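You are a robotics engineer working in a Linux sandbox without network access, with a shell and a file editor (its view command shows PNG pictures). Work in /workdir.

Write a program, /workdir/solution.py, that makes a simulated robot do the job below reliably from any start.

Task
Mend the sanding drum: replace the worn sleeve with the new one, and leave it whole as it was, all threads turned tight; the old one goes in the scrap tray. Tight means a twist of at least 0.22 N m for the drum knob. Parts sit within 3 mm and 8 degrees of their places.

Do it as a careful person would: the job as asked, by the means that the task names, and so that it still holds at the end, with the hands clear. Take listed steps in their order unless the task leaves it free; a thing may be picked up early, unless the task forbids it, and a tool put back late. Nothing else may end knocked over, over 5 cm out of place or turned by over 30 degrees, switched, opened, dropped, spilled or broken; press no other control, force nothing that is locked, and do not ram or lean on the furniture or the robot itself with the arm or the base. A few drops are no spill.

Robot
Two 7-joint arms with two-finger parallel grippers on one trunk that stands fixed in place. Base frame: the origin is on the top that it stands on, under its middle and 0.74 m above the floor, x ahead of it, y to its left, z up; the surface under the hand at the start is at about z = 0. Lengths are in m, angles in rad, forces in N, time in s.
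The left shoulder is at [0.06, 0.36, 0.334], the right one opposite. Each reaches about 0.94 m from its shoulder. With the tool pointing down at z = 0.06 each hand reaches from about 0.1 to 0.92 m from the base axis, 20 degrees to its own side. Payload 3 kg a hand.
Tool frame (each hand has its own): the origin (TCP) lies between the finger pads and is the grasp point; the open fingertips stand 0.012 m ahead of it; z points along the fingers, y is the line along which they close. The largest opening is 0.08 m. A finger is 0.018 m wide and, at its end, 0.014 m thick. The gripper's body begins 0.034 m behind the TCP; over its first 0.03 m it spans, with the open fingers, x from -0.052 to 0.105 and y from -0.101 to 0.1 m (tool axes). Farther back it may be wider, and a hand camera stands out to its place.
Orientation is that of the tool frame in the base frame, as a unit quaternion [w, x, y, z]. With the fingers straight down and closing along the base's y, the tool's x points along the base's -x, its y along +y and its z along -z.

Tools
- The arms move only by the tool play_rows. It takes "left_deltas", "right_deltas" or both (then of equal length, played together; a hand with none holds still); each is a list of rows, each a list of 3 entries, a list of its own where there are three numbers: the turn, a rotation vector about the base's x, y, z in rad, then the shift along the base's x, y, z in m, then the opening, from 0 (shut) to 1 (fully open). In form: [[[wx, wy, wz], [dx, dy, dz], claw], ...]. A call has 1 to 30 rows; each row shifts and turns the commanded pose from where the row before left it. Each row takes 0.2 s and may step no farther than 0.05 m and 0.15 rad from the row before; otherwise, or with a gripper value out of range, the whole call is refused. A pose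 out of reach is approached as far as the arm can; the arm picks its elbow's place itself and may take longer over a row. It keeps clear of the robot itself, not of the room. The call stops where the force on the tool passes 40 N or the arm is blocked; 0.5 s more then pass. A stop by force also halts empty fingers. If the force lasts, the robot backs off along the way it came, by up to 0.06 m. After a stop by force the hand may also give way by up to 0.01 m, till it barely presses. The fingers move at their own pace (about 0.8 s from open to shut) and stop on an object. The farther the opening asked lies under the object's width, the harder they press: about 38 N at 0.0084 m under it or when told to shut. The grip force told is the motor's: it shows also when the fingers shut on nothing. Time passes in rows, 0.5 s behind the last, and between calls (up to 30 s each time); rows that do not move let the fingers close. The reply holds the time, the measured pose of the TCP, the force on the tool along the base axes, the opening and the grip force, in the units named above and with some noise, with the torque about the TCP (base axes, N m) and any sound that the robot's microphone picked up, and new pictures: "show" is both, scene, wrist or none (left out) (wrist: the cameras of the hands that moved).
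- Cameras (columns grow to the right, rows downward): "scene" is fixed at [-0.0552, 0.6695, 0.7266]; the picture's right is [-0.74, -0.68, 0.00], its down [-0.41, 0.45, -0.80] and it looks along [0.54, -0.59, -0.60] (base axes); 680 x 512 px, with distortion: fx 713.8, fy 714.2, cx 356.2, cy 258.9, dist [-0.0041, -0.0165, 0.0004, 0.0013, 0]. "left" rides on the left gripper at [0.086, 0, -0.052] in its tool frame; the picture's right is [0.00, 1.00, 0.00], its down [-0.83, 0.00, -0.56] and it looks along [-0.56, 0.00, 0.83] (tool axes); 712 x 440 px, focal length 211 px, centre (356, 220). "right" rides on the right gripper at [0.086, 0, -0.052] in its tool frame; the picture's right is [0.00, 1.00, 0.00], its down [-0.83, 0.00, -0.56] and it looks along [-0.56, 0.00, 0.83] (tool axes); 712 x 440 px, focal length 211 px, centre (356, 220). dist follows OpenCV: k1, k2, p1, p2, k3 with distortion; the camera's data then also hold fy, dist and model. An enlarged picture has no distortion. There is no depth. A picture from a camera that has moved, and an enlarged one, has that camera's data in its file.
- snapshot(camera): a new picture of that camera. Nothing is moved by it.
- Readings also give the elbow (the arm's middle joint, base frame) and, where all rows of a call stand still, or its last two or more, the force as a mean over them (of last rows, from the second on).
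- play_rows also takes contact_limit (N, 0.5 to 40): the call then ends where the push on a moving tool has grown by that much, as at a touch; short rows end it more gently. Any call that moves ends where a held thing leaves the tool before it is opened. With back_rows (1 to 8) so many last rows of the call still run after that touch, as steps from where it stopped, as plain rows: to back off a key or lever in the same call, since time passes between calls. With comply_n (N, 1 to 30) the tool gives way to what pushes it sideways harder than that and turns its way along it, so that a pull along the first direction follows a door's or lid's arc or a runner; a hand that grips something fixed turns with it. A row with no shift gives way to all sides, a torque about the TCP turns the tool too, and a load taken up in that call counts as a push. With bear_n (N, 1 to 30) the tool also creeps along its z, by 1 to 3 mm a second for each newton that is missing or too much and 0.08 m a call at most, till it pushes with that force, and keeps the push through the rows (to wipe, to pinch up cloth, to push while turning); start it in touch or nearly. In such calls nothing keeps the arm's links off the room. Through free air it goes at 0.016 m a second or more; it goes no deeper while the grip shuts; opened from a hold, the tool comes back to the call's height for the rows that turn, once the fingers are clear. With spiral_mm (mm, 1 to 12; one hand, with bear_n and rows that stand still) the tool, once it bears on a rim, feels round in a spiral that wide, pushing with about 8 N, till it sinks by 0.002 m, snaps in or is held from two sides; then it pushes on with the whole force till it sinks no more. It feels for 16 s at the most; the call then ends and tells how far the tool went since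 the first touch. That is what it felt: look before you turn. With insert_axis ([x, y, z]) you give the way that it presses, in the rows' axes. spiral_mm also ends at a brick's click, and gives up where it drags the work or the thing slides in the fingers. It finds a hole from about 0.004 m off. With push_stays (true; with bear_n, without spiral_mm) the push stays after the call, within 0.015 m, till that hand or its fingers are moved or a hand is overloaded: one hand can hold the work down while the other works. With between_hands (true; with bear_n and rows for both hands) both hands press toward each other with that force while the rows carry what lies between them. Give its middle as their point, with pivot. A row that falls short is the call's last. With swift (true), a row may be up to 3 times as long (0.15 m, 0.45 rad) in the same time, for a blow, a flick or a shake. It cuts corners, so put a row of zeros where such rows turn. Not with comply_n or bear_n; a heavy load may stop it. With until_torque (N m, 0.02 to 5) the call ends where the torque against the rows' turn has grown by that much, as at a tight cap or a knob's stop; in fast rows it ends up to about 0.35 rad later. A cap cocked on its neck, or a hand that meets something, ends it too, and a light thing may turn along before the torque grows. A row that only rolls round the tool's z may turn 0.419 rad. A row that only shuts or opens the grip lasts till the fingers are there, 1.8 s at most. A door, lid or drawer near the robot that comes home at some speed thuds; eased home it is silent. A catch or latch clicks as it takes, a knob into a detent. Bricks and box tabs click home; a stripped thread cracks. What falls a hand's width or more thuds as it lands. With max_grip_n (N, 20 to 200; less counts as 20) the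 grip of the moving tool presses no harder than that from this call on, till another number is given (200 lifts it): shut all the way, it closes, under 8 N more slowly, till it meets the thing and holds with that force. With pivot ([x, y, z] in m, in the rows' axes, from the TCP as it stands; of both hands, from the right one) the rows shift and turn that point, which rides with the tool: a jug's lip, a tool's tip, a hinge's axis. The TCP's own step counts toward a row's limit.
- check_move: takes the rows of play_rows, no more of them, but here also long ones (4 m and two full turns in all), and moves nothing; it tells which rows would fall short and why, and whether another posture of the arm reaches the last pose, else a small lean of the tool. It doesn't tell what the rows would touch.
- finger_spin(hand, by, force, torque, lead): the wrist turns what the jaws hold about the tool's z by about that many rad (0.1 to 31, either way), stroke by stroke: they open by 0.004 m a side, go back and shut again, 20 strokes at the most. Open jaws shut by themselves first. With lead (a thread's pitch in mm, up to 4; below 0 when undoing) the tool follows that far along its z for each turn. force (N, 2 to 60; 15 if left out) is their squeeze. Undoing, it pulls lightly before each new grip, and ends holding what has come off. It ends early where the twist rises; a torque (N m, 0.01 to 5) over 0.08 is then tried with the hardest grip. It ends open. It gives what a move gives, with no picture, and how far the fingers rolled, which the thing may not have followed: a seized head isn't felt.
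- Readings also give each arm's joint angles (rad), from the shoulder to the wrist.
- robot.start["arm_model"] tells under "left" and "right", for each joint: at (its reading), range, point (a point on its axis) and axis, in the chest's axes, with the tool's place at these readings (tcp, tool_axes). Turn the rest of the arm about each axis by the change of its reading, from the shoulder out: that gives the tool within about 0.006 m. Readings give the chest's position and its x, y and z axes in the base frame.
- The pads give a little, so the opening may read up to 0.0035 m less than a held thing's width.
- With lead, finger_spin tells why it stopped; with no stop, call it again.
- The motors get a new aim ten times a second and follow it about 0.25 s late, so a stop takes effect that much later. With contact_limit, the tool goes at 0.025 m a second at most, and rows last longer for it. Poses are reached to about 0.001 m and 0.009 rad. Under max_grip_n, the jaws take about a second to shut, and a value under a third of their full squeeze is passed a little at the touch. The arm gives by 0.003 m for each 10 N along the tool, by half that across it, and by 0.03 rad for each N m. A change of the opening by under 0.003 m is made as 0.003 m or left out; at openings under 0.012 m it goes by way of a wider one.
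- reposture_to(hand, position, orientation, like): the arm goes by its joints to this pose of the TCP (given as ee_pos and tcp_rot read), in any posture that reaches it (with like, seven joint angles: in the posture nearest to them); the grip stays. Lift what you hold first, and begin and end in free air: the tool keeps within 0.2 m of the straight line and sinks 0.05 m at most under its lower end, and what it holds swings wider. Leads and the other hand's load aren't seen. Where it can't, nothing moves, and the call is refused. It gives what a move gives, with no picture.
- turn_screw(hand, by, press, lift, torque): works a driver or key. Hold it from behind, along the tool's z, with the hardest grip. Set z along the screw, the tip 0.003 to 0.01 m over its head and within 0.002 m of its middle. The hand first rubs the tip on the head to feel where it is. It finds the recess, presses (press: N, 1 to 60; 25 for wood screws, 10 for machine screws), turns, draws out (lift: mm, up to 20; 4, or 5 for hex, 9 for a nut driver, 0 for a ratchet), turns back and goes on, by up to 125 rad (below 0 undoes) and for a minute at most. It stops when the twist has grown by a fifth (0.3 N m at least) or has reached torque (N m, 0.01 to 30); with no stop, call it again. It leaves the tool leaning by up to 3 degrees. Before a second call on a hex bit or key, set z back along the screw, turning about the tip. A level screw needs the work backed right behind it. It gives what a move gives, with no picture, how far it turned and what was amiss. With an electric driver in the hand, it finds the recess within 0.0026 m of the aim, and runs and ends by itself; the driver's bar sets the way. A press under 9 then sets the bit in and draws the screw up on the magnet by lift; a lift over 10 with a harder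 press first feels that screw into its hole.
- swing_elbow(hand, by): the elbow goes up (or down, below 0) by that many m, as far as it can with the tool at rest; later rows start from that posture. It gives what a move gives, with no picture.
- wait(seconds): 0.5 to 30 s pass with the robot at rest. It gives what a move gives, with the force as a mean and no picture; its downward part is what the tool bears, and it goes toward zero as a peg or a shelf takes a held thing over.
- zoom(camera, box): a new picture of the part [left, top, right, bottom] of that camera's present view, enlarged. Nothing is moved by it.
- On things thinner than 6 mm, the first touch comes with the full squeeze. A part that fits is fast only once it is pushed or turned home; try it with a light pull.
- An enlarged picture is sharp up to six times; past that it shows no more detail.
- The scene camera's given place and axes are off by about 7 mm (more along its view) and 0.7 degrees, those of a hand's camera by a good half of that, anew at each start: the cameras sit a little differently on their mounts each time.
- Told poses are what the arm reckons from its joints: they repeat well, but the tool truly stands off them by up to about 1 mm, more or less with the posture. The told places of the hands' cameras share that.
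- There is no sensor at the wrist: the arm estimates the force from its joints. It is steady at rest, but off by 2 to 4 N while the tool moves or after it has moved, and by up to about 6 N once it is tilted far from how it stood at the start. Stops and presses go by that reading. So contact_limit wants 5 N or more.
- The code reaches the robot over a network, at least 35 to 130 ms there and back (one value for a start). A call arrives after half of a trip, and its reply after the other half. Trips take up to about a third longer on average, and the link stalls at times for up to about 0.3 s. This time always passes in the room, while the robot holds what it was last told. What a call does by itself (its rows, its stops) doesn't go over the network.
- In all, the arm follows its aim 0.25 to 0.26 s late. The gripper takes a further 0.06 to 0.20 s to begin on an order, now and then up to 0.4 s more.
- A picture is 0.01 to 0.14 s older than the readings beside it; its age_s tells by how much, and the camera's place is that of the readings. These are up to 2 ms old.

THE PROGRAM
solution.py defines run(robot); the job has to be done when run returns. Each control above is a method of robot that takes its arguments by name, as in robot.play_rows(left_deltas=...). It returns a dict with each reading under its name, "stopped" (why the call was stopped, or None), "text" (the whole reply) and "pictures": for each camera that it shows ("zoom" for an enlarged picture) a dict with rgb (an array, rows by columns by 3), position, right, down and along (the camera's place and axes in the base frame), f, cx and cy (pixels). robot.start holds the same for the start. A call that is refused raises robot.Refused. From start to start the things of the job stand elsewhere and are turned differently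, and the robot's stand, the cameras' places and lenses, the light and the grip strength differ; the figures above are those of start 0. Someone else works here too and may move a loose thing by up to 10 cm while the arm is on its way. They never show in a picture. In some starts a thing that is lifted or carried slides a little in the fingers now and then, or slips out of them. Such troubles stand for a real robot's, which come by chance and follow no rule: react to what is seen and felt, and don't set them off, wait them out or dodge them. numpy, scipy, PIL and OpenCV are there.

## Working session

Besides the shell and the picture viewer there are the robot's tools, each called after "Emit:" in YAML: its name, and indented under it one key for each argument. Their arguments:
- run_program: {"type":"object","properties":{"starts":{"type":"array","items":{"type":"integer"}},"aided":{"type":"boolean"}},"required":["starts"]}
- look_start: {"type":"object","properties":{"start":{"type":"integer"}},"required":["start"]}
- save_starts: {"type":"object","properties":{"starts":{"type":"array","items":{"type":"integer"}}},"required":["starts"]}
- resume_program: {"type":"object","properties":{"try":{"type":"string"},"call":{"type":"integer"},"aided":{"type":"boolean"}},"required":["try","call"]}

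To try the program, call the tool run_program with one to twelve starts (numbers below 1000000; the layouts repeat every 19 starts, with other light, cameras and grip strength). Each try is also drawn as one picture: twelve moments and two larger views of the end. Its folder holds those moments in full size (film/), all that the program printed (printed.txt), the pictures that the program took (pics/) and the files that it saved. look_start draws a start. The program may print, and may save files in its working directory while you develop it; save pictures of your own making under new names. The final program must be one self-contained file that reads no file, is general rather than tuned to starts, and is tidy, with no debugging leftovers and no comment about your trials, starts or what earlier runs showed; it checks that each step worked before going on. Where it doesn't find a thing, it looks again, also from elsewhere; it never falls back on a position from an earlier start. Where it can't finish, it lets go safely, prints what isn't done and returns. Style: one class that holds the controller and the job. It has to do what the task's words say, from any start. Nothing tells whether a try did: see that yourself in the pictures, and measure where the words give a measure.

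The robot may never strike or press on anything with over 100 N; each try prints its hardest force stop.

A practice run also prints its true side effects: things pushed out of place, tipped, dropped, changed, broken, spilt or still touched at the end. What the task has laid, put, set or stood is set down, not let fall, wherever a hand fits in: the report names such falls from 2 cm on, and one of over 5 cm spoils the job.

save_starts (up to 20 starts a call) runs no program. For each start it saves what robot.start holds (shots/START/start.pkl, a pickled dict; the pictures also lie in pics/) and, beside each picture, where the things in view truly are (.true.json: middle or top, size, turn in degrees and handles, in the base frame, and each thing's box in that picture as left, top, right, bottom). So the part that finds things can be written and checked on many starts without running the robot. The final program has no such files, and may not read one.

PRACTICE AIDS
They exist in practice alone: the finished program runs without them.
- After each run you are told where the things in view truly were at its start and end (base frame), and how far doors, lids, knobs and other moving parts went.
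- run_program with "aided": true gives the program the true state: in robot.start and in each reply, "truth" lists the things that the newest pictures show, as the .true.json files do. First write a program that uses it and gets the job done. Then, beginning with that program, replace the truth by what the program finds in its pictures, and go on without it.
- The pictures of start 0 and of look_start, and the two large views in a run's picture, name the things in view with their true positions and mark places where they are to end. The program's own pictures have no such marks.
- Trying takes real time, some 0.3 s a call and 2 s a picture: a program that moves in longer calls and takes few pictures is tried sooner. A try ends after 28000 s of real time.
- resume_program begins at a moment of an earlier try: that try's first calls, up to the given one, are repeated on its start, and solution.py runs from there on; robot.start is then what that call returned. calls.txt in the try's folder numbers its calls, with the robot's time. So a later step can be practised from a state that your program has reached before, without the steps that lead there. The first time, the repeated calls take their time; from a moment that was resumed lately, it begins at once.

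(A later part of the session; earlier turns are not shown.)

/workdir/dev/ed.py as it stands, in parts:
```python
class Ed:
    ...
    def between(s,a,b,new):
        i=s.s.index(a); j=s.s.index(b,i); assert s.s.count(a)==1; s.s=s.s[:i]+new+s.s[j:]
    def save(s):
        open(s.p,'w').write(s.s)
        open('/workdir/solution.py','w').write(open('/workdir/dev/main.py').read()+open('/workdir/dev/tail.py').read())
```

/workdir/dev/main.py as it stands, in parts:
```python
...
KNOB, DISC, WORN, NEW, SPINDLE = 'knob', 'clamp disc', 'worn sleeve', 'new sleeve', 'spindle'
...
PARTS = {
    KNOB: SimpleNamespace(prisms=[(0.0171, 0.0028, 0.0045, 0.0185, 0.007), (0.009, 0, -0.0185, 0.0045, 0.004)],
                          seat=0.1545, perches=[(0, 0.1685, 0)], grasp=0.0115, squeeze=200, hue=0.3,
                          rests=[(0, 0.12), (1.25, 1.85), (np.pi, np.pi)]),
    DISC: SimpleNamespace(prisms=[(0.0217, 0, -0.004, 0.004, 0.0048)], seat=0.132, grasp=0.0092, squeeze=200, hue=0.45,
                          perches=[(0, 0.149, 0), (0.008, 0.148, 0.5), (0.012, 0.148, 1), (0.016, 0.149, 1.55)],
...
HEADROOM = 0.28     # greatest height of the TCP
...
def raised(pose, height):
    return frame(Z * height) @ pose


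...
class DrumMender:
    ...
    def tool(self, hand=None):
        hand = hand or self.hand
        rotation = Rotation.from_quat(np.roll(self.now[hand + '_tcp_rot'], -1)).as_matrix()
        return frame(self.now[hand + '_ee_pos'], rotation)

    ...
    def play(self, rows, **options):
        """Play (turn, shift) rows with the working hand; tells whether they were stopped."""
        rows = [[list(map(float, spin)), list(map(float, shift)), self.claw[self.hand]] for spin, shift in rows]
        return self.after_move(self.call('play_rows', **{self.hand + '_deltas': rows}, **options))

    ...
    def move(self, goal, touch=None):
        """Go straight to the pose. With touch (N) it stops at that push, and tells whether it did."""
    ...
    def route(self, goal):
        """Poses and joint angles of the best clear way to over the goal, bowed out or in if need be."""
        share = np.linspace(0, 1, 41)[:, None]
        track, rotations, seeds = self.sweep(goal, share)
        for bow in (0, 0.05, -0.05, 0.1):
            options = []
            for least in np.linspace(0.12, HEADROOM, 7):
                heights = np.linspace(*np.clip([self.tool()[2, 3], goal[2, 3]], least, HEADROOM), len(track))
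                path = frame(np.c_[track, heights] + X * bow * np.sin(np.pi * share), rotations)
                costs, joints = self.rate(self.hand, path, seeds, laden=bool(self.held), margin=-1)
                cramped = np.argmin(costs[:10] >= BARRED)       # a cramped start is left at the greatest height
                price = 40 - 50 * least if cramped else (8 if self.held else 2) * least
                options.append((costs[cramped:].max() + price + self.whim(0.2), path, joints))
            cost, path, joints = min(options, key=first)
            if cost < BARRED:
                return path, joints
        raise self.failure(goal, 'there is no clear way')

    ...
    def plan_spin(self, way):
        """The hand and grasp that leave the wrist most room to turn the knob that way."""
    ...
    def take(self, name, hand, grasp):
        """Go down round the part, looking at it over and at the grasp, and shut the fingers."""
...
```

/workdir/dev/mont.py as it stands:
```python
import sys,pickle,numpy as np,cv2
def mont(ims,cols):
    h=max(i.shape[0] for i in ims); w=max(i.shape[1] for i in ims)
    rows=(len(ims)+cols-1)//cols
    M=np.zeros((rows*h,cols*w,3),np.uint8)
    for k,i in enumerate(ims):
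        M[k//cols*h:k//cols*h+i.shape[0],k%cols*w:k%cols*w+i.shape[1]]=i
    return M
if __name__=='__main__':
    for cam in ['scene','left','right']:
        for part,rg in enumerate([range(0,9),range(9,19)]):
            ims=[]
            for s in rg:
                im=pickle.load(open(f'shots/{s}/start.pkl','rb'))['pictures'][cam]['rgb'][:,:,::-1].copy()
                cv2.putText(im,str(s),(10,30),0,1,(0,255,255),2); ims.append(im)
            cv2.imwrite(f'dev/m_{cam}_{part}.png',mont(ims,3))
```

```bash
cd /workdir && sed -n 800,1200p dev/main.py; cat dev/tail.py
```

```text
        on_lobes = np.cos(3 * np.arctan2(closing[:, 1], closing[:, 0])) ** 2 * (name == KNOB)
        return 8 * np.abs(closing[:, 2]) + 1.5 * on_lobes

    def spots(self, hand, place):
        """Points to set a part down on, and a price for each."""
        drum = self.fixtures[BASE][:3, 3]
        if place == DRUM:
            return self.parts[SPINDLE][None, :3, 3] * (X + Y), np.zeros(1)
        if place == TRAY:
            points = apply(self.fixtures[TRAY], grid((-0.025, 0, 0.025), (-0.012, 0, 0.012), [TRAY_FLOOR]))
            prices = np.zeros(len(points))
        else:
            points = grid(np.arange(0.15, 0.56, 0.03), drum[1] + np.arange(-0.42, 0.43, 0.03), [0])
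            reach = {side: np.linalg.norm(points[:, :2] - self.shoulder(side), axis=1) for side in SIDE}
            prices = 5 * np.linalg.norm(points - drum, axis=1) + 15 * np.maximum(points[:, 0] - 0.45, 0)
            prices += 15 * np.maximum(0.35 - np.minimum(*reach.values()), 0)
            prices += BARRED * (self.in_tray(points) | (reach[hand] < 0.34) | (reach[hand] > 0.72))
        room = self.gaps(hand, points + Z * 0.015).min(axis=0)
        prices += 3 * np.exp((0.03 - room) / 0.025) + BARRED * (room < 0.03)
        best = np.argsort(prices)[:12]
        return points[best], prices[best]

    def entry(self, name, place):
        """Height from which a part is lowered to its place."""
        return STUD_TOP + 0.008 + self.foot(name, np.eye(3)) - PARTS[name].seat if place == DRUM else 0.03

    def placement(self, hand, name, hold, goal, limit=BARRED):
        """The cheapest way to set down a part so held: at its goal, or else nearer upright on the table."""
        best = SimpleNamespace(cost=limit, place=None)
        upright = righting(DOWN @ hold[:3, 2]) @ DOWN @ hold[:3, :3]
        for place in dict.fromkeys([goal, TABLE]):
            if place == DRUM and name != KNOB and hold[2, 2] > -0.8:
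                continue
            spots, spot_prices = self.spots(hand, place)
            lies = np.unique(np.outer(PARTS[name].rests, [-1, 1])) if place != DRUM else [0]
            for lie in sorted(lies, key=abs):
                rotation = turn(Y * lie) @ upright
                ends = next(rest for rest, most in PARTS[name].rests if abs(lie) <= most)
                price = 10 * (place != goal) + 12 * ends * (place == TABLE) + 10 * abs(abs(lie) - ends)
                height = PARTS[name].seat if place == DRUM else self.foot(name, rotation)
                lowest = apply(frame(Z * height, rotation) @ np.linalg.inv(hold), HAND[:, :3])[:, 2] - HAND[:, 3]
                if price + spot_prices.min() < best.cost and lowest.min() + spots[0, 2] > 0:
                    poses = frame((spots + Z * height)[:, None], headings(16) @ rotation).reshape(-1, 4, 4)
                    costs = self.rate_descent(hand, poses @ np.linalg.inv(hold), max(HOVER, self.entry(name, place)))[0]
                    costs += price + np.repeat(spot_prices, 16)
                    if costs.min() < best.cost:
                        best = SimpleNamespace(cost=costs.min(), place=place, pose=poses[costs.argmin()])
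        return best

    def plan_carry(self, name, goal):
        """The hand and grasp that suit both taking the part and setting it down; None if there are none."""
        tools, holds = self.grasps(name, np.arange(-1, 1.01, 0.1))
        skew = np.pi - tilt(holds)
        blinding = (name in (WORN, NEW)) & (holds[:, 0, 2] < -0.9)      # a sleeve that points at the camera
        least, plan = BARRED, None
        for hand in sorted(SIDE, key=lambda side: side != self.hand):
            costs = self.rate_descent(hand, tools, HOVER + 0.04 * self.seated(name))[0]
            costs += 1.5 * (skew > 0.05) + skew * (8 if name == DISC else 1) + self.unsteadiness(name, holds)
            costs += 0.6 * (hand != self.hand) + 6 * blinding
            tried = set()
            for index in np.argsort(costs):
                kind = tuple(holds[index, :3, 2].round(2))
                if costs[index] < least and kind not in tried:
                    tried.add(kind)
                    way = self.placement(hand, name, holds[index], goal, least - costs[index])
                    if way.place:
                        least, plan = costs[index] + way.cost, (hand, tools[index])
        return plan

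    def plan_spin(self, way):
        """The hand and grasp that leave the wrist most room to turn the knob that way."""
        tools, holds = self.grasps(KNOB, [0])
        options = []
        for hand in SIDE:
            costs, joints = self.rate_descent(hand, tools, HOVER)
            wrist = np.mean(self.arms[hand]['range'][6]) + 1.55 * way * SIDE[hand]
            costs += np.abs(joints[:, 6] - wrist) + 5 * np.maximum(joints[:, 3] - 2.7, 0) + 0.8 * (hand != self.hand)
            costs += 4 * self.unsteadiness(KNOB, holds)
            options.append((costs.min(), hand, tools[costs.argmin()]))
        cost, hand, grasp = min(options, key=first)
        if cost >= BARRED:
            raise RuntimeError('there is no way to reach the knob')
        return hand, grasp

    # ------------------------------------------------------------------ handling

    def take(self, name, hand, grasp):
        """Go down round the part, looking at it over and at the grasp, and shut the fingers."""
        self.use(hand)
        self.grip(OPENING)
        self.travel(raised(grasp, HOVER))
        for _ in range(2):
            before = self.parts[name].copy()
            after = self.see(name)
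            swing = angles(after[:3, :3] @ before[:3, :3].T)[2]
            if abs(swing) > 0.55:
                raise RuntimeError(f'the {name} has been turned')
            grasp = frame(after[:3, 3], turn(Z * swing)) @ frame(-before[:3, 3]) @ grasp
            above = raised(grasp, self.tool()[2, 3] - grasp[2, 3])
            if above[2, 3] - grasp[2, 3] > 0.02:
                self.move(above)
            self.settle(grasp, touch=7)
            if np.linalg.norm(self.tool()[:3, 3] - grasp[:3, 3]) > 0.004:
                raise self.failure(grasp, f'something is in the way to the {name}')
        self.grip(0, max_grip_n=PARTS[name].squeeze)
        if not 0.014 < self.width() < 0.048:
            self.grip(OPENING)
            raise self.failure(grasp, f'the fingers missed the {name}')
        self.held, self.hold = name, np.linalg.inv(self.tool()) @ self.parts.pop(name)
        if name != KNOB and np.linalg.inv(self.hold)[2, 3] < 0:
            self.hold = self.hold @ frame(0 * Z, DOWN)

    def look_at_hold(self):
        """See how the part now sits in the fingers; tells whether it showed."""
        for shift, lean in ((0.003, 0.08), (0.008, 0.3)):
            pose = self.sight(self.held, self.tool() @ self.hold, shift, lean)
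            if pose is not None:
                self.hold = np.linalg.inv(self.tool()) @ pose
                return True
        return False

    def look_at_place(self, name, place):
        """See where the drum or the tray stands now."""
        if place == TRAY:
            for aside in (0, 0.16, -0.16):      # the held part may hide what is straight ahead
                self.go_look(self.fixtures[TRAY][:3, 3], [0.03, aside, 0.25])
                if self.map_fixtures([self.picture()], [TRAY]):
                    return
            raise RuntimeError('the tray is not to be seen')
        if place == DRUM:
            top = DISC if name == KNOB else SPINDLE
            if top not in self.parts:
                self.search(top)
            self.go_look(self.parts[top][:3, 3] * (X + Y) + Z * STUD_TOP, [0.08, 0, 0.095])
            self.see(top)

    def lower(self, name, place, height):
        """Lower the held part by touch until its middle is at that height."""
        if place == DRUM:
            leeway = 0.01 if name == KNOB else 0.003
        else:
            leeway = min(0.004 + 0.002 * self.setbacks, 0.015)

        def short():
            return (self.tool() @ self.hold)[2, 3] - height

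        def press(force, beyond):
            return self.move(raised(self.tool(), -short() - beyond), touch=force)

        touched = press(9, 0.006) if place == DRUM else press(6, 0.018)
        if place == DRUM and touched and short() > leeway:
            self.play([(0 * Z, 0 * Z)] * 3, bear_n=10, spiral_mm=4, insert_axis=[0, 0, -1])
            touched = short() < leeway or press(12, 0.006)
        if not touched or short() > leeway + 0.003:
            raise self.failure(self.tool(), f'the {name} did not come to rest on the {place}')

    def release(self):
        """Open, go up and see where the part was left."""
        name, self.held = self.held, None
        self.parts[name] = self.tool() @ self.hold
        self.grip(OPENING)
        self.move(raised(self.tool(), HOVER))
        self.see(name)

    def put(self, goal):
        """Set the held part down at its goal, or on the table for a better grasp."""
        name = self.held
        way = self.placement(self.hand, name, self.hold, goal)
        if way.place in (DRUM, TRAY):
            self.look_at_place(name, way.place)
            way = self.placement(self.hand, name, self.hold, way.place)
        if way.place is None:
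            raise RuntimeError(f'there is no way to set the {name} down')
        above = raised(way.pose, self.entry(name, way.place))
        self.travel(above @ np.linalg.inv(self.hold))
        if not self.look_at_hold() and way.place == DRUM:
            return self.put(TABLE)
        now = self.tool() @ self.hold
        rotation = righting(now[:3, 2]) @ now[:3, :3] if tilt(above) < 0.01 else now[:3, :3]
        self.settle(frame(above[:3, 3], rotation) @ np.linalg.inv(self.hold))
        self.lower(name, way.place, way.pose[2, 3])
        self.release()
        self.setbacks += way.place != goal and tilt(self.parts[name]) > 1

    def spin_knob(self, way):
        """Take the knob and turn it a run of strokes on (1) or off (-1); tells why the run stopped."""
        self.take(KNOB, *self.plan_spin(way))
        if way < 0 and (self.tool() @ self.hold)[2, 3] > PARTS[KNOB].seat + 0.005:
            # At the thread's mouth the knob lets go to a light pull; turned back there, it drags the drum round.
            if not self.move(raised(self.tool(), 0.012), touch=6):
                return ''
        options = {'force': 15, 'torque': TIGHT} if way > 0 else {'force': 40}
        stopped = self.call('finger_spin', hand=self.hand, by=31 * way, lead=PITCH_MM * way, **options)['stopped'] or ''
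        if 'still held' not in stopped:
            self.release()
        return stopped

    # ------------------------------------------------------------------ the job

    def in_tray(self, points):
        local = np.abs(apply(np.linalg.inv(self.fixtures[TRAY]), points))
        return np.all(local[..., :2] < np.divide(FIXTURES[TRAY][:2], 2), axis=-1)

    def arrived(self, name, goal):
        pose = self.parts[name]
        if goal == DRUM:
            leeway = 0.016 if name == KNOB else 0.003
            return tilt(pose) < 0.1 and -0.003 < pose[2, 3] - PARTS[name].seat < leeway
        if goal == TRAY:
            return self.in_tray(apply(pose, self.rims(name) * 0.8)).all() and pose[2, 3] - self.foot(name, pose) < 0.01
        return not self.on_drum(pose)

    def survey(self, hand):
        """Map the table with this hand's camera, find the drum and calibrate the camera on it."""
        self.use(hand)
        views = []
        for y in (0.06, -0.05, -0.16):
            stray = self.random.normal(0, 0.01 * min(self.setbacks, 4), 3) * (X + Y)
            self.travel(frame([0.29, SIDE[hand] * y, 0.27] + stray, DOWN))
            views.append(self.picture())
        ahead = (np.abs(MAP[..., 0] - 0.3) < 0.2) & (np.abs(MAP[..., 1]) < 0.5)
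        tints = np.vstack([self.on_map(view, self.tint(view.rgb), 0)[ahead] for view in views])
        self.wood[hand] = np.nanmedian(tints, axis=0)
        self.map_fixtures(views)
        for name in (LEAFLET, BASE, TRAY):
            if name not in self.fixtures:
                raise RuntimeError(f'the {name} is not to be seen')
        for name in (KNOB, DISC, WORN, SPINDLE):
            self.parts[name] = raised(self.fixtures[BASE], PARTS[name].seat)
        self.search(KNOB)
        self.calibrate()
        return True

    def find(self, name):
        if name not in self.parts:
            self.search(name)
        return True

    def make_room(self, name):
        """For a part that can't be taken: move its nearest loose neighbour away, or look at it anew."""
        middle = self.parts[name][:3, 3]
        gaps = {other: np.linalg.norm(pose[:3, 3] - middle) for other, pose in self.parts.items()
                if other != name and not self.on_drum(pose) and not self.in_tray(pose[:3, 3])}
        for other in sorted(gaps, key=gaps.get):
            plan = gaps[other] < 0.13 and self.plan_carry(other, TABLE)
            if plan:
                return self.take(other, *plan)
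        self.search(name)
        raise RuntimeError(f'there is no way to take the {name}')

    def bring(self, name, goal):
        """Do the next thing that gets the part to its goal; tells whether it is there."""
        if not self.held:
            self.find(name)
            if self.arrived(name, goal):
                return True
            if name == KNOB and self.arrived(KNOB, DRUM):
                self.spin_knob(-1)
            elif plan := self.plan_carry(name, goal):
                self.take(name, *plan)
            else:
                self.make_room(name)
        if self.held:
            self.put(goal if self.held == name else TABLE)
        return False

    def tighten(self):
        """Screw the knob on; it is done when it takes the full twist and sits down on the disc."""
        if not self.bring(KNOB, DRUM) or 'torque asked' not in self.spin_knob(1):
            return False
        if self.parts[KNOB][2, 3] - PARTS[KNOB].seat > 0.003:
            self.spin_knob(-1)
            raise RuntimeError('the knob went tight before it was down')
        return True

    def check_scrap(self):
        """See that the worn sleeve is still in the tray."""
        if not self.held and WORN in self.parts:
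            self.look_at_place(WORN, TRAY)
            self.go_look(self.parts[WORN][:3, 3], [0, 0, 0.14])
            self.see(WORN)
        return self.bring(WORN, TRAY)

    def clear_hands(self):
        """Set down what is still held and take the hand out of the way."""
        if self.held and self.setbacks < 3:
            self.put(TABLE)
        elif self.held:
            self.move(raised(self.tool(), -self.tool()[2, 3]), touch=6)
            self.release()
        self.rest()
        return True

    def persist(self, step):
        """Repeat a step until it tells that it is done; tells whether it got there."""
        self.setbacks, self.failed = 0, {hand: [] for hand in SIDE}
        for _ in range(ROUNDS):
            try:
                if step():
                    return True
            except (RuntimeError, self.robot.Refused) as error:
                self.setbacks += 1
                print('Setback:', error)
        return False

    def mend(self):
        steps = [
            ('survey the table with the left hand', partial(self.survey, 'left')),
            ('survey the table with the right hand', partial(self.survey, 'right')),
            ('find the new sleeve', partial(self.find, NEW)),
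            ('take off the knob', partial(self.bring, KNOB, TABLE)),
            ('take off the clamp disc', partial(self.bring, DISC, TABLE)),
            ('put the worn sleeve in the scrap tray', partial(self.bring, WORN, TRAY)),
            ('fit the new sleeve', partial(self.bring, NEW, DRUM)),
            ('fit the clamp disc', partial(self.bring, DISC, DRUM)),
            ('screw the knob tight', self.tighten),
            ('check the scrap tray', self.check_scrap),
        ]
        while steps and self.persist(steps[0][1]):
            steps.pop(0)
        undone = [title for title, _ in steps]
        if not self.persist(self.clear_hands):
            undone.append('take the hands clear')
        print('Not done: ' + '; '.join(undone) if undone else 'The drum is mended.')


def run(robot):
    DrumMender(robot).mend()


# ---- development harness
import time as _time, pickle as _pickle, traceback as _tb
import builtins as _b
_seen=set()
def print(*a):
    t=' '.join(map(str,a))[:90]
    if t not in _seen and not t.startswith('Setback'): _seen.add(t); _b.print(t)
class Dev(DrumMender):
    def __init__(s, robot):
        s.log=open('log.txt','w'); s.truth={}; s.k=0; s.nsb=0; s.t0=_time.time()
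        if 'arm_model' not in robot.start: raise SystemExit('no model')
        super().__init__(robot)
    def w(s,*a): s.log.write(f"{s.now['t']:.0f} "+' '.join(str(x) for x in a)+'\n'); s.log.flush()
    def call(s,control,**a):
        try: r=super().call(control,**a)
        except s.robot.Refused as e: s.w('REFUSED',control,str(e)[:200],a if control!='play_rows' else ''); raise
        for t in r.get('truth',[]) or []:
            if 'centre' in t: s.truth[t['name']]=t
        if control not in('zoom','snapshot'):
            h=s.hand; extra=[l[:110] for l in r['text'].split('\n') if not l.startswith(('left_','right_','chest','t:','truth','head pan')) and 'joints allow' not in l]
            o={k:v for k,v in a.items() if k in('contact_limit','spiral_mm','by','max_grip_n')}
            s.w('  c',control[:6],h[0],o or '',np.round(s.now[h+'_ee_pos'],4).tolist(),'w',s.width(),'F',s.now[h+'_force'],'q',np.round(s.now[h+'_joint angles'],2).tolist(),extra or '')
        return r
    def fit(s,view,name,guess,shift,lean):
        r=super().fit(view,name,guess,shift,lean); s.view=view
        if r[0]>=s.best[0]: s.best=r
        return r
    def best_fit(s,name,guesses,shift,lean):
        s.best=(-1,None); s.view=None; p=super().best_fit(name,guesses,shift,lean); s.k+=1; sc,q=s.best
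        t=s.truth.get({KNOB:'drum knob',SPINDLE:'sanding drum'}.get(name,name)); e=''
        if t and q is not None: e=f"err {(s.tool()[:3,:3].T@((q[:3,3]-t['centre'])*([1,1,0] if name==SPINDLE else 1))*1000).round(1)} truetilt {t['tilt']}"
        s.w('sight',s.k,name,'held' if s.held==name else '',len(guesses),f'{sc:.2f}','FAIL' if sc<=LIKELY else '',None if q is None else (q[:3,3].round(4).tolist(),round(float(np.degrees(tilt(q))),1)),'d',None if q is None else ((q[:3,3]-guesses[0][:3,3])*1000).round(1),e)
        if s.view is not None:
            im=np.clip(s.view.rgb[...,::-1],0,255).astype(np.uint8).copy()
            if sc<0.62 or len(guesses)>2: _pickle.dump(dict(rgb=cv2.imencode('.png',im)[1],lens=s.view.lens,eye=s.view.eye,name=name,guesses=guesses,wood=s.wood[s.hand],truth=t,shift=shift,lean=lean),open(f's{s.k:03d}.pkl','wb'))
            P,_=s.outline(name,apply(np.linalg.inv(q),s.view.eye))
            for u in s.project(s.view,apply(q,P)): cv2.circle(im,tuple(np.clip(u,-99,999).round().astype(int).tolist()),1,(0,255,0),-1)
            cv2.putText(im,f'{s.k} {name} {sc:.2f}',(4,16),0,0.55,(0,255,255),1); cv2.imwrite(f's{s.k:03d}.jpg',im)
        return p
    def map_fixtures(s,views,names=FIXTURES):
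        r=super().map_fixtures(views,names); s.w('map',[(n,s.fixtures[n][:2,3].round(3).tolist(),int(np.degrees(yaw(s.fixtures[n])))) for n in r],'missed',[n for n in names if n not in r]); return r
    def settle(s,goal,touch=None):
        r=super().settle(goal,touch); m=np.linalg.inv(goal)@s.tool(); s.w('  settled',(m[:3,3]*1000).round(1),(angles(m[:3,:3])*1000).round(0),r); return r
    def calibrate(s):
        super().calibrate(); m=s.mount[s.hand]; s.w('cal',s.hand,((apply(m,s.camera[s.hand].eye)-s.camera[s.hand].eye)*1000).round(1),(angles(m[:3,:3])*1000).round(1))
    def take(s,name,hand,grasp):
        s.w('TAKE',name,hand,grasp[:3,3].round(3),'lean',round(float(np.pi-tilt(grasp)),2),'yaw',round(float(yaw(grasp)),2)); super().take(name,hand,grasp)
    def lower(s,name,place,height):
        s.w('LOWER',name,place,(s.tool()@s.hold)[:3,3].round(4),'hold',(s.hold[:3,3]*1000).round(1),s.hold[:3,2].round(2))
        try: super().lower(name,place,height)
        finally: s.w('lowered short',round(((s.tool()@s.hold)[2,3]-height)*1000,1))
    def persist(s,step):
        def wrapped():
            try: return step()
            except Exception as e:
                s.w('SETBACK',repr(e)[:150],s.nsb)
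                if s.setbacks<3: _pickle.dump({k:({a:b for a,b in v.items() if a not in('pictures','truth')} if k=='now' else v) for k,v in s.__dict__.items() if k in('now','fixtures','parts','hand','held','hold','mount','wood','failed','claw','setbacks','fallen')},open(f'state{s.nsb}.pkl','wb'))
                s.nsb+=1; raise
        s.w('STEP',getattr(step,'func',step).__name__,getattr(step,'args',''),f'real {_time.time()-s.t0:.0f}'); return super().persist(wrapped)
class Drop(Dev):
    RATE=0.5
    def take(s,name,hand,grasp):
        super().take(name,hand,grasp)
        if not hasattr(s,'rng'): s.rng=np.random.default_rng(int(s.robot.start['pictures']['scene']['rgb'].sum())); s.count={}
        s.due=None
    def put(s,goal):
        key=(s.held,goal); n=s.count.get(key,0); s.count[key]=n+1
        s.due=None
        if n<2 and s.rng.random()<s.RATE/(1+2*n):
            if s.rng.random()<0.65:
                h=min(s.rng.uniform(0.035,0.13),0.28-s.tool()[2,3]); s.move(raised(s.tool(),h)); s.let_go()
            s.due=int(s.rng.integers(1,3))
        try: return super().put(goal)
        finally: s.due=None
    def follow(s,path,joints):
        super().follow(path,joints)
        if getattr(s,'due',None) and s.held:
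            s.due-=1
            if not s.due: s.let_go()
    def let_go(s):
        name,s.held=s.held,None; s.fallen=name; s.due=None; s.w('DROP',name,s.tool()[:3,3].round(3))
        s.claw[s.hand]=(s.width()+0.012)/0.08; d=s.rng.normal(0,0.004,3)*(X+Y)
        s.play([(0*Z,d)]*3); s.grip(OPENING); raise RuntimeError(f'test drop {name}')
def run(robot):
    (Drop if DROPS else Dev)(robot).mend()
DROPS=True
```

```bash
cd /workdir && cat dev/exp_mouth.py; ls runs | tail -20; cat dev/ed.py
```

```text
class Exp(Dev):
    let_go=Drop.let_go
    def tr(s,tag):
        s.call('snapshot',camera=s.hand); r=s.call('wait',seconds=0.5)
        k=s.truth.get('drum knob',{}); d=s.truth.get('sanding drum',{})
        s.w('TR',tag,'knob',k.get('centre'),k.get('yaw'),'tilt',k.get('tilt'),'drum',d.get('yaw'),'z',round(s.tool()[2,3],4),'F',s.now[s.hand+'_force'][2],'T',s.now[s.hand+'_wrist_torque'][2])
    def trial(s,n):
        if s.held:
            p=s.tool(); p[2,3]=0.21; p[:2,3]+=s.parts[SPINDLE][:2,3]-(p@s.hold)[:2,3]; s.move(raised(s.tool(),0.21-s.tool()[2,3])); s.settle(p)
            try: s.let_go()
            except RuntimeError: pass
            s.w('TR dropped')
            s.search(KNOB)
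        else: s.w('TR set')
        s.persist(partial(s.bring,KNOB,DRUM))
        s.tr('rest')
        s.take(KNOB,*s.plan_spin(-1)); s.tr('taken')
        for i in range(10):
            if not s.move(raised(s.tool(),0.008),touch=6): s.tr('free'); break
            s.tr('pulled')
            st=s.play([(0*Z,0*Z)]*4+[(Z*0.05,0*Z)]*6,bear_n=20,until_torque=0.6); s.tr(f'turned {st} '+str(s.now['stopped'])[:60])
    def mend(s):
        s.rng=np.random.default_rng(1)
        for h in SIDE: s.persist(partial(s.survey,h))
        while not s.held: s.spin_knob(-1)
        for n in range(10):
            try: s.trial(n)
            except RuntimeError as e: s.w('TR',e)
def run(robot): Exp(robot).mend()
033_start3023
034_start3013
034_start3026
034_start3027
034_start3028
034_start3029
034_start3030
034_start3031
034_start3032
034_start3033
034_start3034
034_start3035
034_start3036
035_start3031
035_start3034
036_start3033
036_start3034
037_start3033
038_start3027
038_start3034
class Ed:
    def __init__(s,p): s.p=p; s.s=open(p).read()
    def rep(s,a,b):
        assert s.s.count(a)==1,(a,s.s.count(a)); s.s=s.s.replace(a,b)
    def between(s,a,b,new):
        i=s.s.index(a); j=s.s.index(b,i); assert s.s.count(a)==1; s.s=s.s[:i]+new+s.s[j:]
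    def save(s):
        open(s.p,'w').write(s.s)
        open('/workdir/solution.py','w').write(open('/workdir/dev/main.py').read()+open('/workdir/dev/tail.py').read())
```

```bash
cd /workdir && python3 - <<'EOF'
import sys; sys.path.insert(0,'dev'); from ed import Ed
e=Ed('dev/main.py')
e.between('''    def spin_knob(self, way):''','''        options = {'force': 15''','''    def pull_free(self):
        """Ease the knob out of the thread's mouth, where strokes would drag the drum round; tells whether it came."""
        for _ in range(6):
            if not self.move(raised(self.tool(), 0.012), touch=6):
                return True
            self.play([(Z * 0.1, 0 * Z)] * 3, until_torque=0.1)
        return not self.move(raised(self.tool(), 0.012), touch=6)

    def spin_knob(self, way):
        """Take the knob and turn it a run of strokes on (1) or off (-1); tells why the run stopped."""
        self.take(KNOB, *self.plan_spin(way))
        if way < 0 and (self.tool() @ self.hold)[2, 3] > PARTS[KNOB].seat + 0.005 and self.pull_free():
            return ''
''')
e.rep('''            for least in np.linspace(0.12, HEADROOM, 7):''','''            for least in (0.07, *np.linspace(0.12, HEADROOM, 7)):''')
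e.rep('''                price = 40 - 50 * least if cramped else (8 if self.held else 2) * least
''','''                price = (40 - 50 * least if cramped else (8 if self.held else 2) * least) + 50 * (least < 0.1)
''')
e.save()
EOF
awk 'length>120' dev/main.py; cat dev/tg2.py | head -50
```

```text
import sys,os; os.environ['OMP_NUM_THREADS']='1'; os.environ['OPENBLAS_NUM_THREADS']='1'; sys.path.insert(0,'dev'); from tp import *
from mont import mont
from multiprocessing import Pool
kinds=[(KNOB,0),(KNOB,1.25),(KNOB,np.pi),(KNOB,1.57),(DISC,0),(NEW,np.pi/2)]
def job(a):
    s,i=a; rng=np.random.default_rng(1000*s+i); m=setup(s)
    for n in (KNOB,NEW): del m.parts[n]
    name,lie=kinds[i%6]
    if name!=KNOB: del m.parts[DISC]
    if name==NEW: del m.parts[WORN]
    R=turn(Z*rng.uniform(0,6.3))@turn(Y*lie); r=rng.uniform(0.03,0.24); p=m.fixtures[BASE][:3,3]+r*turn(Z*rng.uniform(0,6.3))[0]
    for n,h in ((BASE,0.012),(BOARD,0.009),(TRAY,0.004)):
        if n in m.fixtures and np.all(np.abs(apply(np.linalg.inv(m.fixtures[n]),p)[:2])<np.array(FIXTURES[n][:2])/2): p[2]=h
    P=frame(p+Z*(m.foot(name,R)+0.0005),R)
    if m.gaps('left',np.vstack([apply(P,m.rims(name)),P[None,:3,3]])).min()<0 or p[0]<0.0: return None
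    m.parts[name]=P; t0=time.time(); plan=m.plan_carry(name,DRUM)
    if plan is None: return s,i,P,'grasp'
    h,g=plan; m.hand=h; T=frame([0.3,0,0.27],DOWN)[None]; q=m.solve(h,T)[0][0]
    m.now[h+'_ee_pos']=[0.3,0,0.27]; m.now[h+'_tcp_rot']=[0,0,1,0]; m.now[h+'_joint angles']=q
    try: m.route(raised(g,HOVER))
    except RuntimeError: return s,i,P,'route'
    return s,i,P,''
if __name__=='__main__':
    S=[int(x) for x in sys.argv[1].split(',')]; N=int(sys.argv[2])
    with Pool(os.cpu_count()) as p: res=[r for r in p.map(job,[(s,i) for s in S for i in range(N)],chunksize=2) if r]
    pickle.dump(res,open('/tmp/tg2.pkl','wb')); ims=[]
    for s in S:
        m=setup(s); im=np.full((420,640,3),255,np.uint8); px=lambda p:(int(320-p[1]*600),int(420-p[0]*600))
        for n,P in m.fixtures.items():
            l,w,h=FIXTURES[n]; cv2.polylines(im,[np.array([px(p) for p in apply(P,np.array([[l,w,0],[l,-w,0],[-l,-w,0],[-l,w,0]])/2)])],True,(0,0,0),1)
        for h in SIDE: cv2.circle(im,px(m.shoulder(h)),55,(0,0,0))
        cv2.circle(im,px([0,0]),40,(0,0,0)); cv2.circle(im,px(m.fixtures[BASE][:3,3]),13,(0,0,0))
        for s_,i,P,why in res:
            if s_==s: u=px(P[:3,3]); cv2.putText(im,'KkUhDL'[i%6],(u[0]-4,u[1]+4),0,0.4,{'':(0,170,0),'grasp':(0,0,255),'route':(255,0,0)}[why],1+int(bool(why)))
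        ims.append(im)
    import collections; print(len(res),sorted(collections.Counter(('KkUhDL'[i%6],w) for _,i,_,w in res).items())); cv2.imwrite('/tmp/m.png',mont(ims,2))
```

```bash
cd /workdir && python3 - <<'EOF'
import sys; sys.path.insert(0,'dev'); from ed import Ed
e=Ed('dev/main.py')
e.rep('''        for bow in (0, 0.05, -0.05, 0.1):
            options = []
            for least in (0.07, *np.linspace(0.12, HEADROOM, 7)):''','''        for lowest, bow in product((0.12, 0.07), (0, 0.05, -0.05, 0.1)):
            options = []
            for least in np.linspace(lowest, HEADROOM, 7):''')
e.rep('''                price = (40 - 50 * least if cramped else (8 if self.held else 2) * least) + 50 * (least < 0.1)
''','''                price = 40 - 50 * least if cramped else (8 if self.held else 2) * least
''')
e.save()
EOF
time python3 dev/tg2.py 0,4,7,12 90
```

```text
262 [(('D', ''), 32), (('D', 'grasp'), 5), (('K', ''), 48), (('K', 'grasp'), 2), (('L', ''), 27), (('L', 'grasp'), 4), (('U', ''), 42), (('U', 'grasp'), 6), (('h', ''), 40), (('h', 'grasp'), 8), (('k', ''), 40), (('k', 'grasp'), 8)]
real	2m33.429s
user	4m56.553s
sys	0m4.462s
```

View /tmp/m.png

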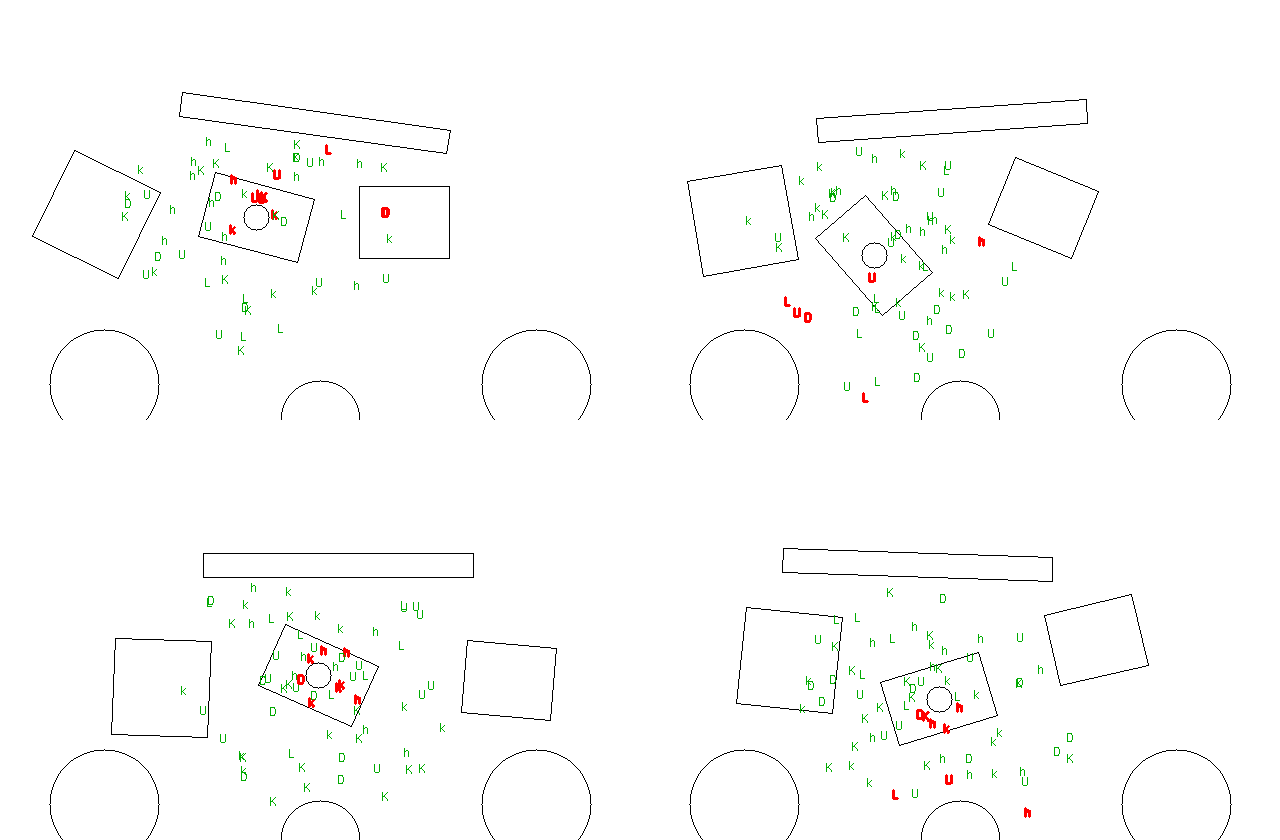

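```bash
cd /workdir && sed -i 's/^DROPS=True/DROPS=False/' dev/tail.py && cat dev/main.py dev/tail.py > solution.py && tail -1 solution.py && python3 -c "import ast;ast.parse(open('solution.py').read())"
```

```text
DROPS=False
```

Emit:
run_program:
  starts: [3040,3041,3042,3043,3044,3045,3046,3047,3048,3049,3050,3051]

```text
start 3040: the program ran to its end; ended at 813 s after 363 calls; force stops 0; side effects: none; picture: runs/039_start3040/film.png
truly, at the start (base frame, m): sanding drum middle [0.337, 0.106, 0.075], turned -105.0 degrees; new sleeve middle [0.43, 0.374, 0.047], turned -113.0 degrees; clamp disc middle [0.337, 0.106, 0.132], turned -105.0 degrees; drum knob middle [0.337, 0.106, 0.154], turned -105.0 degrees; worn sleeve middle [0.337, 0.106, 0.09], turned -105.0 degrees; scrap tray top [0.329, -0.14, 0.004], turned 90.0 degrees; leaflet middle [0.571, -0.002, 0.133], turned -98.0 degrees; scrap tray middle [0.329, -0.14, 0.018], turned -90.0 degrees; spares board middle [0.343, 0.373, 0.012], turned -116.0 degrees
truly, at the end (base frame, m): sanding drum middle [0.334, 0.107, 0.075], turned -103.0 degrees; new sleeve middle [0.334, 0.107, 0.09], turned -157.0 degrees; clamp disc middle [0.334, 0.107, 0.132], turned -126.0 degrees; drum knob middle [0.334, 0.107, 0.154], turned -69.0 degrees; worn sleeve middle [0.331, -0.14, 0.042], turned -165.0 degrees; scrap tray top [0.329, -0.14, 0.004], turned 90.0 degrees; spares board middle [0.343, 0.373, 0.012], turned -116.0 degrees
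The drum is mended.

start 3041: the program ran to its end; ended at 806 s after 371 calls; force stops 0; side effects: none; picture: runs/039_start3041/film.png
truly, at the start (base frame, m): sanding drum middle [0.311, -0.015, 0.075], turned -76.0 degrees; new sleeve middle [0.333, 0.236, 0.047], turned 69.0 degrees; clamp disc middle [0.311, -0.015, 0.132], turned -76.0 degrees; drum knob middle [0.311, -0.015, 0.154], turned -76.0 degrees; worn sleeve middle [0.311, -0.015, 0.09], turned -76.0 degrees; scrap tray top [0.299, -0.303, 0.004], turned 73.0 degrees; leaflet middle [0.541, 0.077, 0.133], turned -99.0 degrees; spares board middle [0.297, 0.246, 0.012], turned -90.0 degrees; scrap tray middle [0.299, -0.303, 0.018], turned -107.0 degrees
truly, at the end (base frame, m): sanding drum middle [0.307, -0.017, 0.075], turned -78.0 degrees; clamp disc middle [0.307, -0.017, 0.132], turned 155.0 degrees; drum knob middle [0.307, -0.017, 0.154], turned 2.0 degrees; worn sleeve middle [0.3, -0.304, 0.042], turned 134.0 degrees; scrap tray top [0.3, -0.303, 0.004], turned 73.0 degrees; scrap tray middle [0.3, -0.303, 0.018], turned -107.0 degrees
The drum is mended.

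start 3042: the program ran to its end; ended at 828 s after 394 calls; force stops 0; side effects: none; picture: runs/039_start3042/film.png
truly, at the start (base frame, m): sanding drum middle [0.261, -0.011, 0.075], turned -113.0 degrees; new sleeve middle [0.427, 0.171, 0.021], turned -87.0 degrees; clamp disc middle [0.261, -0.011, 0.132], turned -113.0 degrees; drum knob middle [0.261, -0.011, 0.154], turned -113.0 degrees; worn sleeve middle [0.261, -0.011, 0.09], turned -113.0 degrees; scrap tray top [0.319, -0.254, 0.004], turned 97.0 degrees; leaflet middle [0.551, -0.088, 0.133], turned -88.0 degrees; spares board middle [0.276, 0.224, 0.012], turned -83.0 degrees; scrap tray middle [0.319, -0.254, 0.018], turned -83.0 degrees
truly, at the end (base frame, m): sanding drum middle [0.26, -0.014, 0.075], turned -112.0 degrees; new sleeve middle [0.26, -0.014, 0.09], turned -58.0 degrees; clamp disc middle [0.261, -0.014, 0.132], turned -58.0 degrees; drum knob middle [0.26, -0.014, 0.154], turned 58.0 degrees; worn sleeve middle [0.317, -0.256, 0.042], turned -93.0 degrees; scrap tray top [0.319, -0.255, 0.004], turned 97.0 degrees
The drum is mended.

start 3043: the program ran to its end; ended at 820 s after 363 calls; force stops 0; side effects: none; picture: runs/039_start3043/film.png
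truly, at the start (base frame, m): sanding drum middle [0.33, 0.021, 0.075], turned -111.0 degrees; new sleeve middle [0.293, 0.261, 0.047], turned -169.0 degrees; clamp disc middle [0.33, 0.021, 0.132], turned -111.0 degrees; drum knob middle [0.33, 0.021, 0.154], turned -111.0 degrees; worn sleeve middle [0.33, 0.021, 0.09], turned -111.0 degrees; scrap tray top [0.343, -0.245, 0.004], turned 88.0 degrees; spares board middle [0.322, 0.263, 0.012], turned -97.0 degrees; scrap tray middle [0.343, -0.245, 0.018], turned -92.0 degrees; leaflet middle [0.563, 0.036, 0.133], turned -84.0 degrees
truly, at the end (base frame, m): sanding drum middle [0.329, 0.02, 0.075], turned -111.0 degrees; new sleeve middle [0.329, 0.021, 0.09], turned -94.0 degrees; clamp disc middle [0.33, 0.02, 0.132], turned -61.0 degrees; drum knob middle [0.329, 0.02, 0.154], turned -163.0 degrees; worn sleeve middle [0.344, -0.244, 0.042], turned -61.0 degrees; scrap tray top [0.343, -0.245, 0.004], turned 88.0 degrees
The drum is mended.

start 3044: the program ran to its end; ended at 909 s after 426 calls; force stops 0; side effects: none; picture: runs/039_start3044/film.png
truly, at the start (base frame, m): sanding drum middle [0.274, 0.143, 0.075], turned -139.0 degrees; new sleeve middle [0.366, 0.205, 0.021], turned 34.0 degrees; clamp disc middle [0.274, 0.143, 0.132], turned -139.0 degrees; drum knob middle [0.274, 0.143, 0.154], turned -139.0 degrees; worn sleeve middle [0.274, 0.143, 0.09], turned -139.0 degrees; scrap tray top [0.353, -0.139, 0.004], turned 68.0 degrees; spares board middle [0.332, 0.362, 0.012], turned -80.0 degrees; leaflet middle [0.575, 0.018, 0.133], turned -86.0 degrees; scrap tray middle [0.353, -0.139, 0.018], turned -112.0 degrees
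truly, at the end (base frame, m): sanding drum middle [0.273, 0.139, 0.075], turned -139.0 degrees; new sleeve middle [0.273, 0.139, 0.09], turned -34.0 degrees; clamp disc middle [0.273, 0.139, 0.132], turned -25.0 degrees; drum knob middle [0.273, 0.139, 0.154], turned -168.0 degrees; worn sleeve middle [0.353, -0.14, 0.042], turned -153.0 degrees; scrap tray top [0.353, -0.139, 0.004], turned 68.0 degrees; spares board middle [0.332, 0.362, 0.012], turned -80.0 degrees
The drum is mended.

start 3045: the program ran to its end; ended at 815 s after 380 calls; force stops 0; side effects: none; picture: runs/039_start3045/film.png
truly, at the start (base frame, m): sanding drum middle [0.388, 0.079, 0.075], turned -102.0 degrees; new sleeve middle [0.387, 0.348, 0.047], turned 150.0 degrees; clamp disc middle [0.388, 0.079, 0.132], turned -102.0 degrees; drum knob middle [0.388, 0.079, 0.154], turned -102.0 degrees; worn sleeve middle [0.388, 0.079, 0.09], turned -102.0 degrees; scrap tray top [0.324, -0.197, 0.004], turned 69.0 degrees; spares board middle [0.314, 0.315, 0.012], turned -76.0 degrees; leaflet middle [0.6, 0.061, 0.133], turned -89.0 degrees; scrap tray middle [0.324, -0.197, 0.018], turned -111.0 degrees
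truly, at the end (base frame, m): sanding drum middle [0.387, 0.075, 0.075], turned -102.0 degrees; new sleeve middle [0.387, 0.075, 0.09], turned 165.0 degrees; clamp disc middle [0.387, 0.075, 0.132], turned 42.0 degrees; worn sleeve middle [0.329, -0.197, 0.042], turned -115.0 degrees; scrap tray top [0.324, -0.197, 0.004], turned 69.0 degrees; spares board middle [0.314, 0.315, 0.012], turned -76.0 degrees
The drum is mended.

start 3046: the program ran to its end; ended at 915 s after 442 calls; force stops 0; side effects: none; picture: runs/039_start3046/film.png
truly, at the start (base frame, m): sanding drum middle [0.273, -0.043, 0.075], turned -135.0 degrees; new sleeve middle [0.483, 0.251, 0.021], turned 98.0 degrees; clamp disc middle [0.273, -0.043, 0.132], turned -135.0 degrees; drum knob middle [0.273, -0.043, 0.154], turned -135.0 degrees; worn sleeve middle [0.273, -0.043, 0.09], turned -135.0 degrees; scrap tray top [0.354, -0.359, 0.004], turned 84.0 degrees; leaflet middle [0.6, -0.195, 0.133], turned -87.0 degrees; scrap tray middle [0.354, -0.359, 0.018], turned -96.0 degrees; spares board middle [0.344, 0.209, 0.012], turned -82.0 degrees
truly, at the end (base frame, m): sanding drum middle [0.271, -0.043, 0.075], turned -135.0 degrees; new sleeve middle [0.272, -0.042, 0.09], turned 153.0 degrees; clamp disc middle [0.272, -0.043, 0.132], turned -130.0 degrees; drum knob middle [0.271, -0.043, 0.154], turned -67.0 degrees; worn sleeve middle [0.351, -0.359, 0.042], turned -75.0 degrees; scrap tray top [0.354, -0.359, 0.004], turned 84.0 degrees; scrap tray middle [0.354, -0.359, 0.018], turned -96.0 degrees
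The drum is mended.

start 3047: the program ran to its end; ended at 831 s after 399 calls; force stops 0; side effects: none; picture: runs/039_start3047/film.png
truly, at the start (base frame, m): sanding drum middle [0.274, 0.002, 0.075], turned -114.0 degrees; new sleeve middle [0.314, 0.285, 0.047], turned -149.0 degrees; clamp disc middle [0.274, 0.002, 0.132], turned -114.0 degrees; drum knob middle [0.274, 0.002, 0.154], turned -114.0 degrees; worn sleeve middle [0.274, 0.002, 0.09], turned -114.0 degrees; scrap tray top [0.266, -0.315, 0.004], turned 85.0 degrees; leaflet middle [0.535, -0.031, 0.133], turned -90.0 degrees; spares board middle [0.253, 0.264, 0.012], turned -92.0 degrees; scrap tray middle [0.266, -0.315, 0.018], turned -95.0 degrees
truly, at the end (base frame, m): sanding drum middle [0.273, 0.001, 0.075], turned -115.0 degrees; new sleeve middle [0.273, 0.001, 0.09], turned 60.0 degrees; clamp disc middle [0.273, 0.001, 0.132], turned 40.0 degrees; drum knob middle [0.273, 0.001, 0.154], turned 82.0 degrees; worn sleeve middle [0.279, -0.289, 0.042], turned 152.0 degrees; scrap tray top [0.266, -0.315, 0.004], turned 85.0 degrees; scrap tray middle [0.266, -0.315, 0.018], turned -95.0 degrees
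The drum is mended.

start 3048: the program ran to its end; ended at 781 s after 362 calls; force stops 0; side effects: none; picture: runs/039_start3048/film.png
truly, at the start (base frame, m): sanding drum middle [0.336, -0.021, 0.075], turned -111.0 degrees; new sleeve middle [0.399, 0.265, 0.047], turned -118.0 degrees; clamp disc middle [0.336, -0.021, 0.132], turned -111.0 degrees; drum knob middle [0.336, -0.021, 0.154], turned -111.0 degrees; worn sleeve middle [0.336, -0.021, 0.09], turned -111.0 degrees; scrap tray top [0.34, -0.226, 0.004], turned 106.0 degrees; scrap tray middle [0.34, -0.226, 0.018], turned -74.0 degrees; spares board middle [0.413, 0.269, 0.012], turned -107.0 degrees; leaflet middle [0.651, 0.067, 0.133], turned -92.0 degrees
truly, at the end (base frame, m): sanding drum middle [0.329, -0.031, 0.075], turned -111.0 degrees; new sleeve middle [0.328, -0.031, 0.09], turned -156.0 degrees; clamp disc middle [0.328, -0.031, 0.132], turned -114.0 degrees; drum knob middle [0.329, -0.031, 0.154], turned -30.0 degrees; worn sleeve middle [0.343, -0.224, 0.042], turned 66.0 degrees; scrap tray top [0.34, -0.226, 0.004], turned 106.0 degrees
The drum is mended.

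start 3049: the program ran to its end; ended at 829 s after 377 calls; force stops 0; side effects: none; picture: runs/039_start3049/film.png
truly, at the start (base frame, m): sanding drum middle [0.245, 0.001, 0.075], turned -104.0 degrees; new sleeve middle [0.393, 0.222, 0.047], turned -7.0 degrees; clamp disc middle [0.245, 0.001, 0.132], turned -104.0 degrees; drum knob middle [0.245, 0.001, 0.154], turned -104.0 degrees; worn sleeve middle [0.245, 0.001, 0.09], turned -104.0 degrees; scrap tray top [0.326, -0.218, 0.004], turned 77.0 degrees; scrap tray middle [0.326, -0.218, 0.018], turned -103.0 degrees; leaflet middle [0.572, -0.003, 0.133], turned -85.0 degrees; spares board middle [0.338, 0.231, 0.012], turned -88.0 degrees
truly, at the end (base frame, m): sanding drum middle [0.244, 0.0, 0.075], turned -105.0 degrees; new sleeve middle [0.243, 0.0, 0.09], turned 149.0 degrees; clamp disc middle [0.244, 0.0, 0.132], turned -106.0 degrees; drum knob middle [0.244, 0.0, 0.154], turned -42.0 degrees; worn sleeve middle [0.324, -0.216, 0.042], turned 69.0 degrees; scrap tray top [0.326, -0.218, 0.004], turned 77.0 degrees
The drum is mended.

start 3050: the program ran to its end; ended at 931 s after 472 calls; force stops 0; side effects: none; picture: runs/039_start3050/film.png
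truly, at the start (base frame, m): sanding drum middle [0.319, 0.012, 0.075], turned -85.0 degrees; new sleeve middle [0.345, 0.247, 0.047], turned 28.0 degrees; clamp disc middle [0.319, 0.012, 0.132], turned -85.0 degrees; drum knob middle [0.319, 0.012, 0.154], turned -85.0 degrees; worn sleeve middle [0.319, 0.012, 0.09], turned -85.0 degrees; scrap tray top [0.305, -0.278, 0.004], turned 76.0 degrees; scrap tray middle [0.305, -0.278, 0.018], turned -104.0 degrees; spares board middle [0.312, 0.232, 0.012], turned -103.0 degrees; leaflet middle [0.574, 0.097, 0.133], turned -84.0 degrees
truly, at the end (base frame, m): sanding drum middle [0.319, 0.011, 0.075], turned -84.0 degrees; new sleeve middle [0.319, 0.011, 0.09], turned 28.0 degrees; clamp disc middle [0.319, 0.011, 0.132], turned 30.0 degrees; drum knob middle [0.319, 0.011, 0.154], turned 103.0 degrees; worn sleeve middle [0.307, -0.276, 0.042], turned 105.0 degrees; scrap tray top [0.305, -0.278, 0.004], turned 76.0 degrees; scrap tray middle [0.305, -0.278, 0.018], turned -104.0 degrees
The drum is mended.

start 3051: the program ran to its end; ended at 845 s after 411 calls; force stops 0; side effects: none; picture: runs/039_start3051/film.png
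truly, at the start (base frame, m): sanding drum middle [0.369, -0.077, 0.075], turned -58.0 degrees; new sleeve middle [0.366, 0.094, 0.021], turned -157.0 degrees; clamp disc middle [0.369, -0.077, 0.132], turned -58.0 degrees; drum knob middle [0.369, -0.077, 0.154], turned -58.0 degrees; worn sleeve middle [0.369, -0.077, 0.09], turned -58.0 degrees; scrap tray top [0.296, -0.313, 0.004], turned 78.0 degrees; scrap tray middle [0.296, -0.313, 0.018], turned -102.0 degrees; leaflet middle [0.6, -0.007, 0.133], turned -90.0 degrees
truly, at the end (base frame, m): sanding drum middle [0.367, -0.081, 0.075], turned -58.0 degrees; new sleeve middle [0.368, -0.081, 0.09], turned -169.0 degrees; clamp disc middle [0.367, -0.081, 0.132], turned 71.0 degrees; drum knob middle [0.367, -0.081, 0.154], turned -136.0 degrees; worn sleeve middle [0.295, -0.313, 0.042], turned -18.0 degrees; scrap tray top [0.296, -0.313, 0.004], turned 78.0 degrees; scrap tray middle [0.296, -0.313, 0.018], turned -102.0 degrees
The drum is mended.
```

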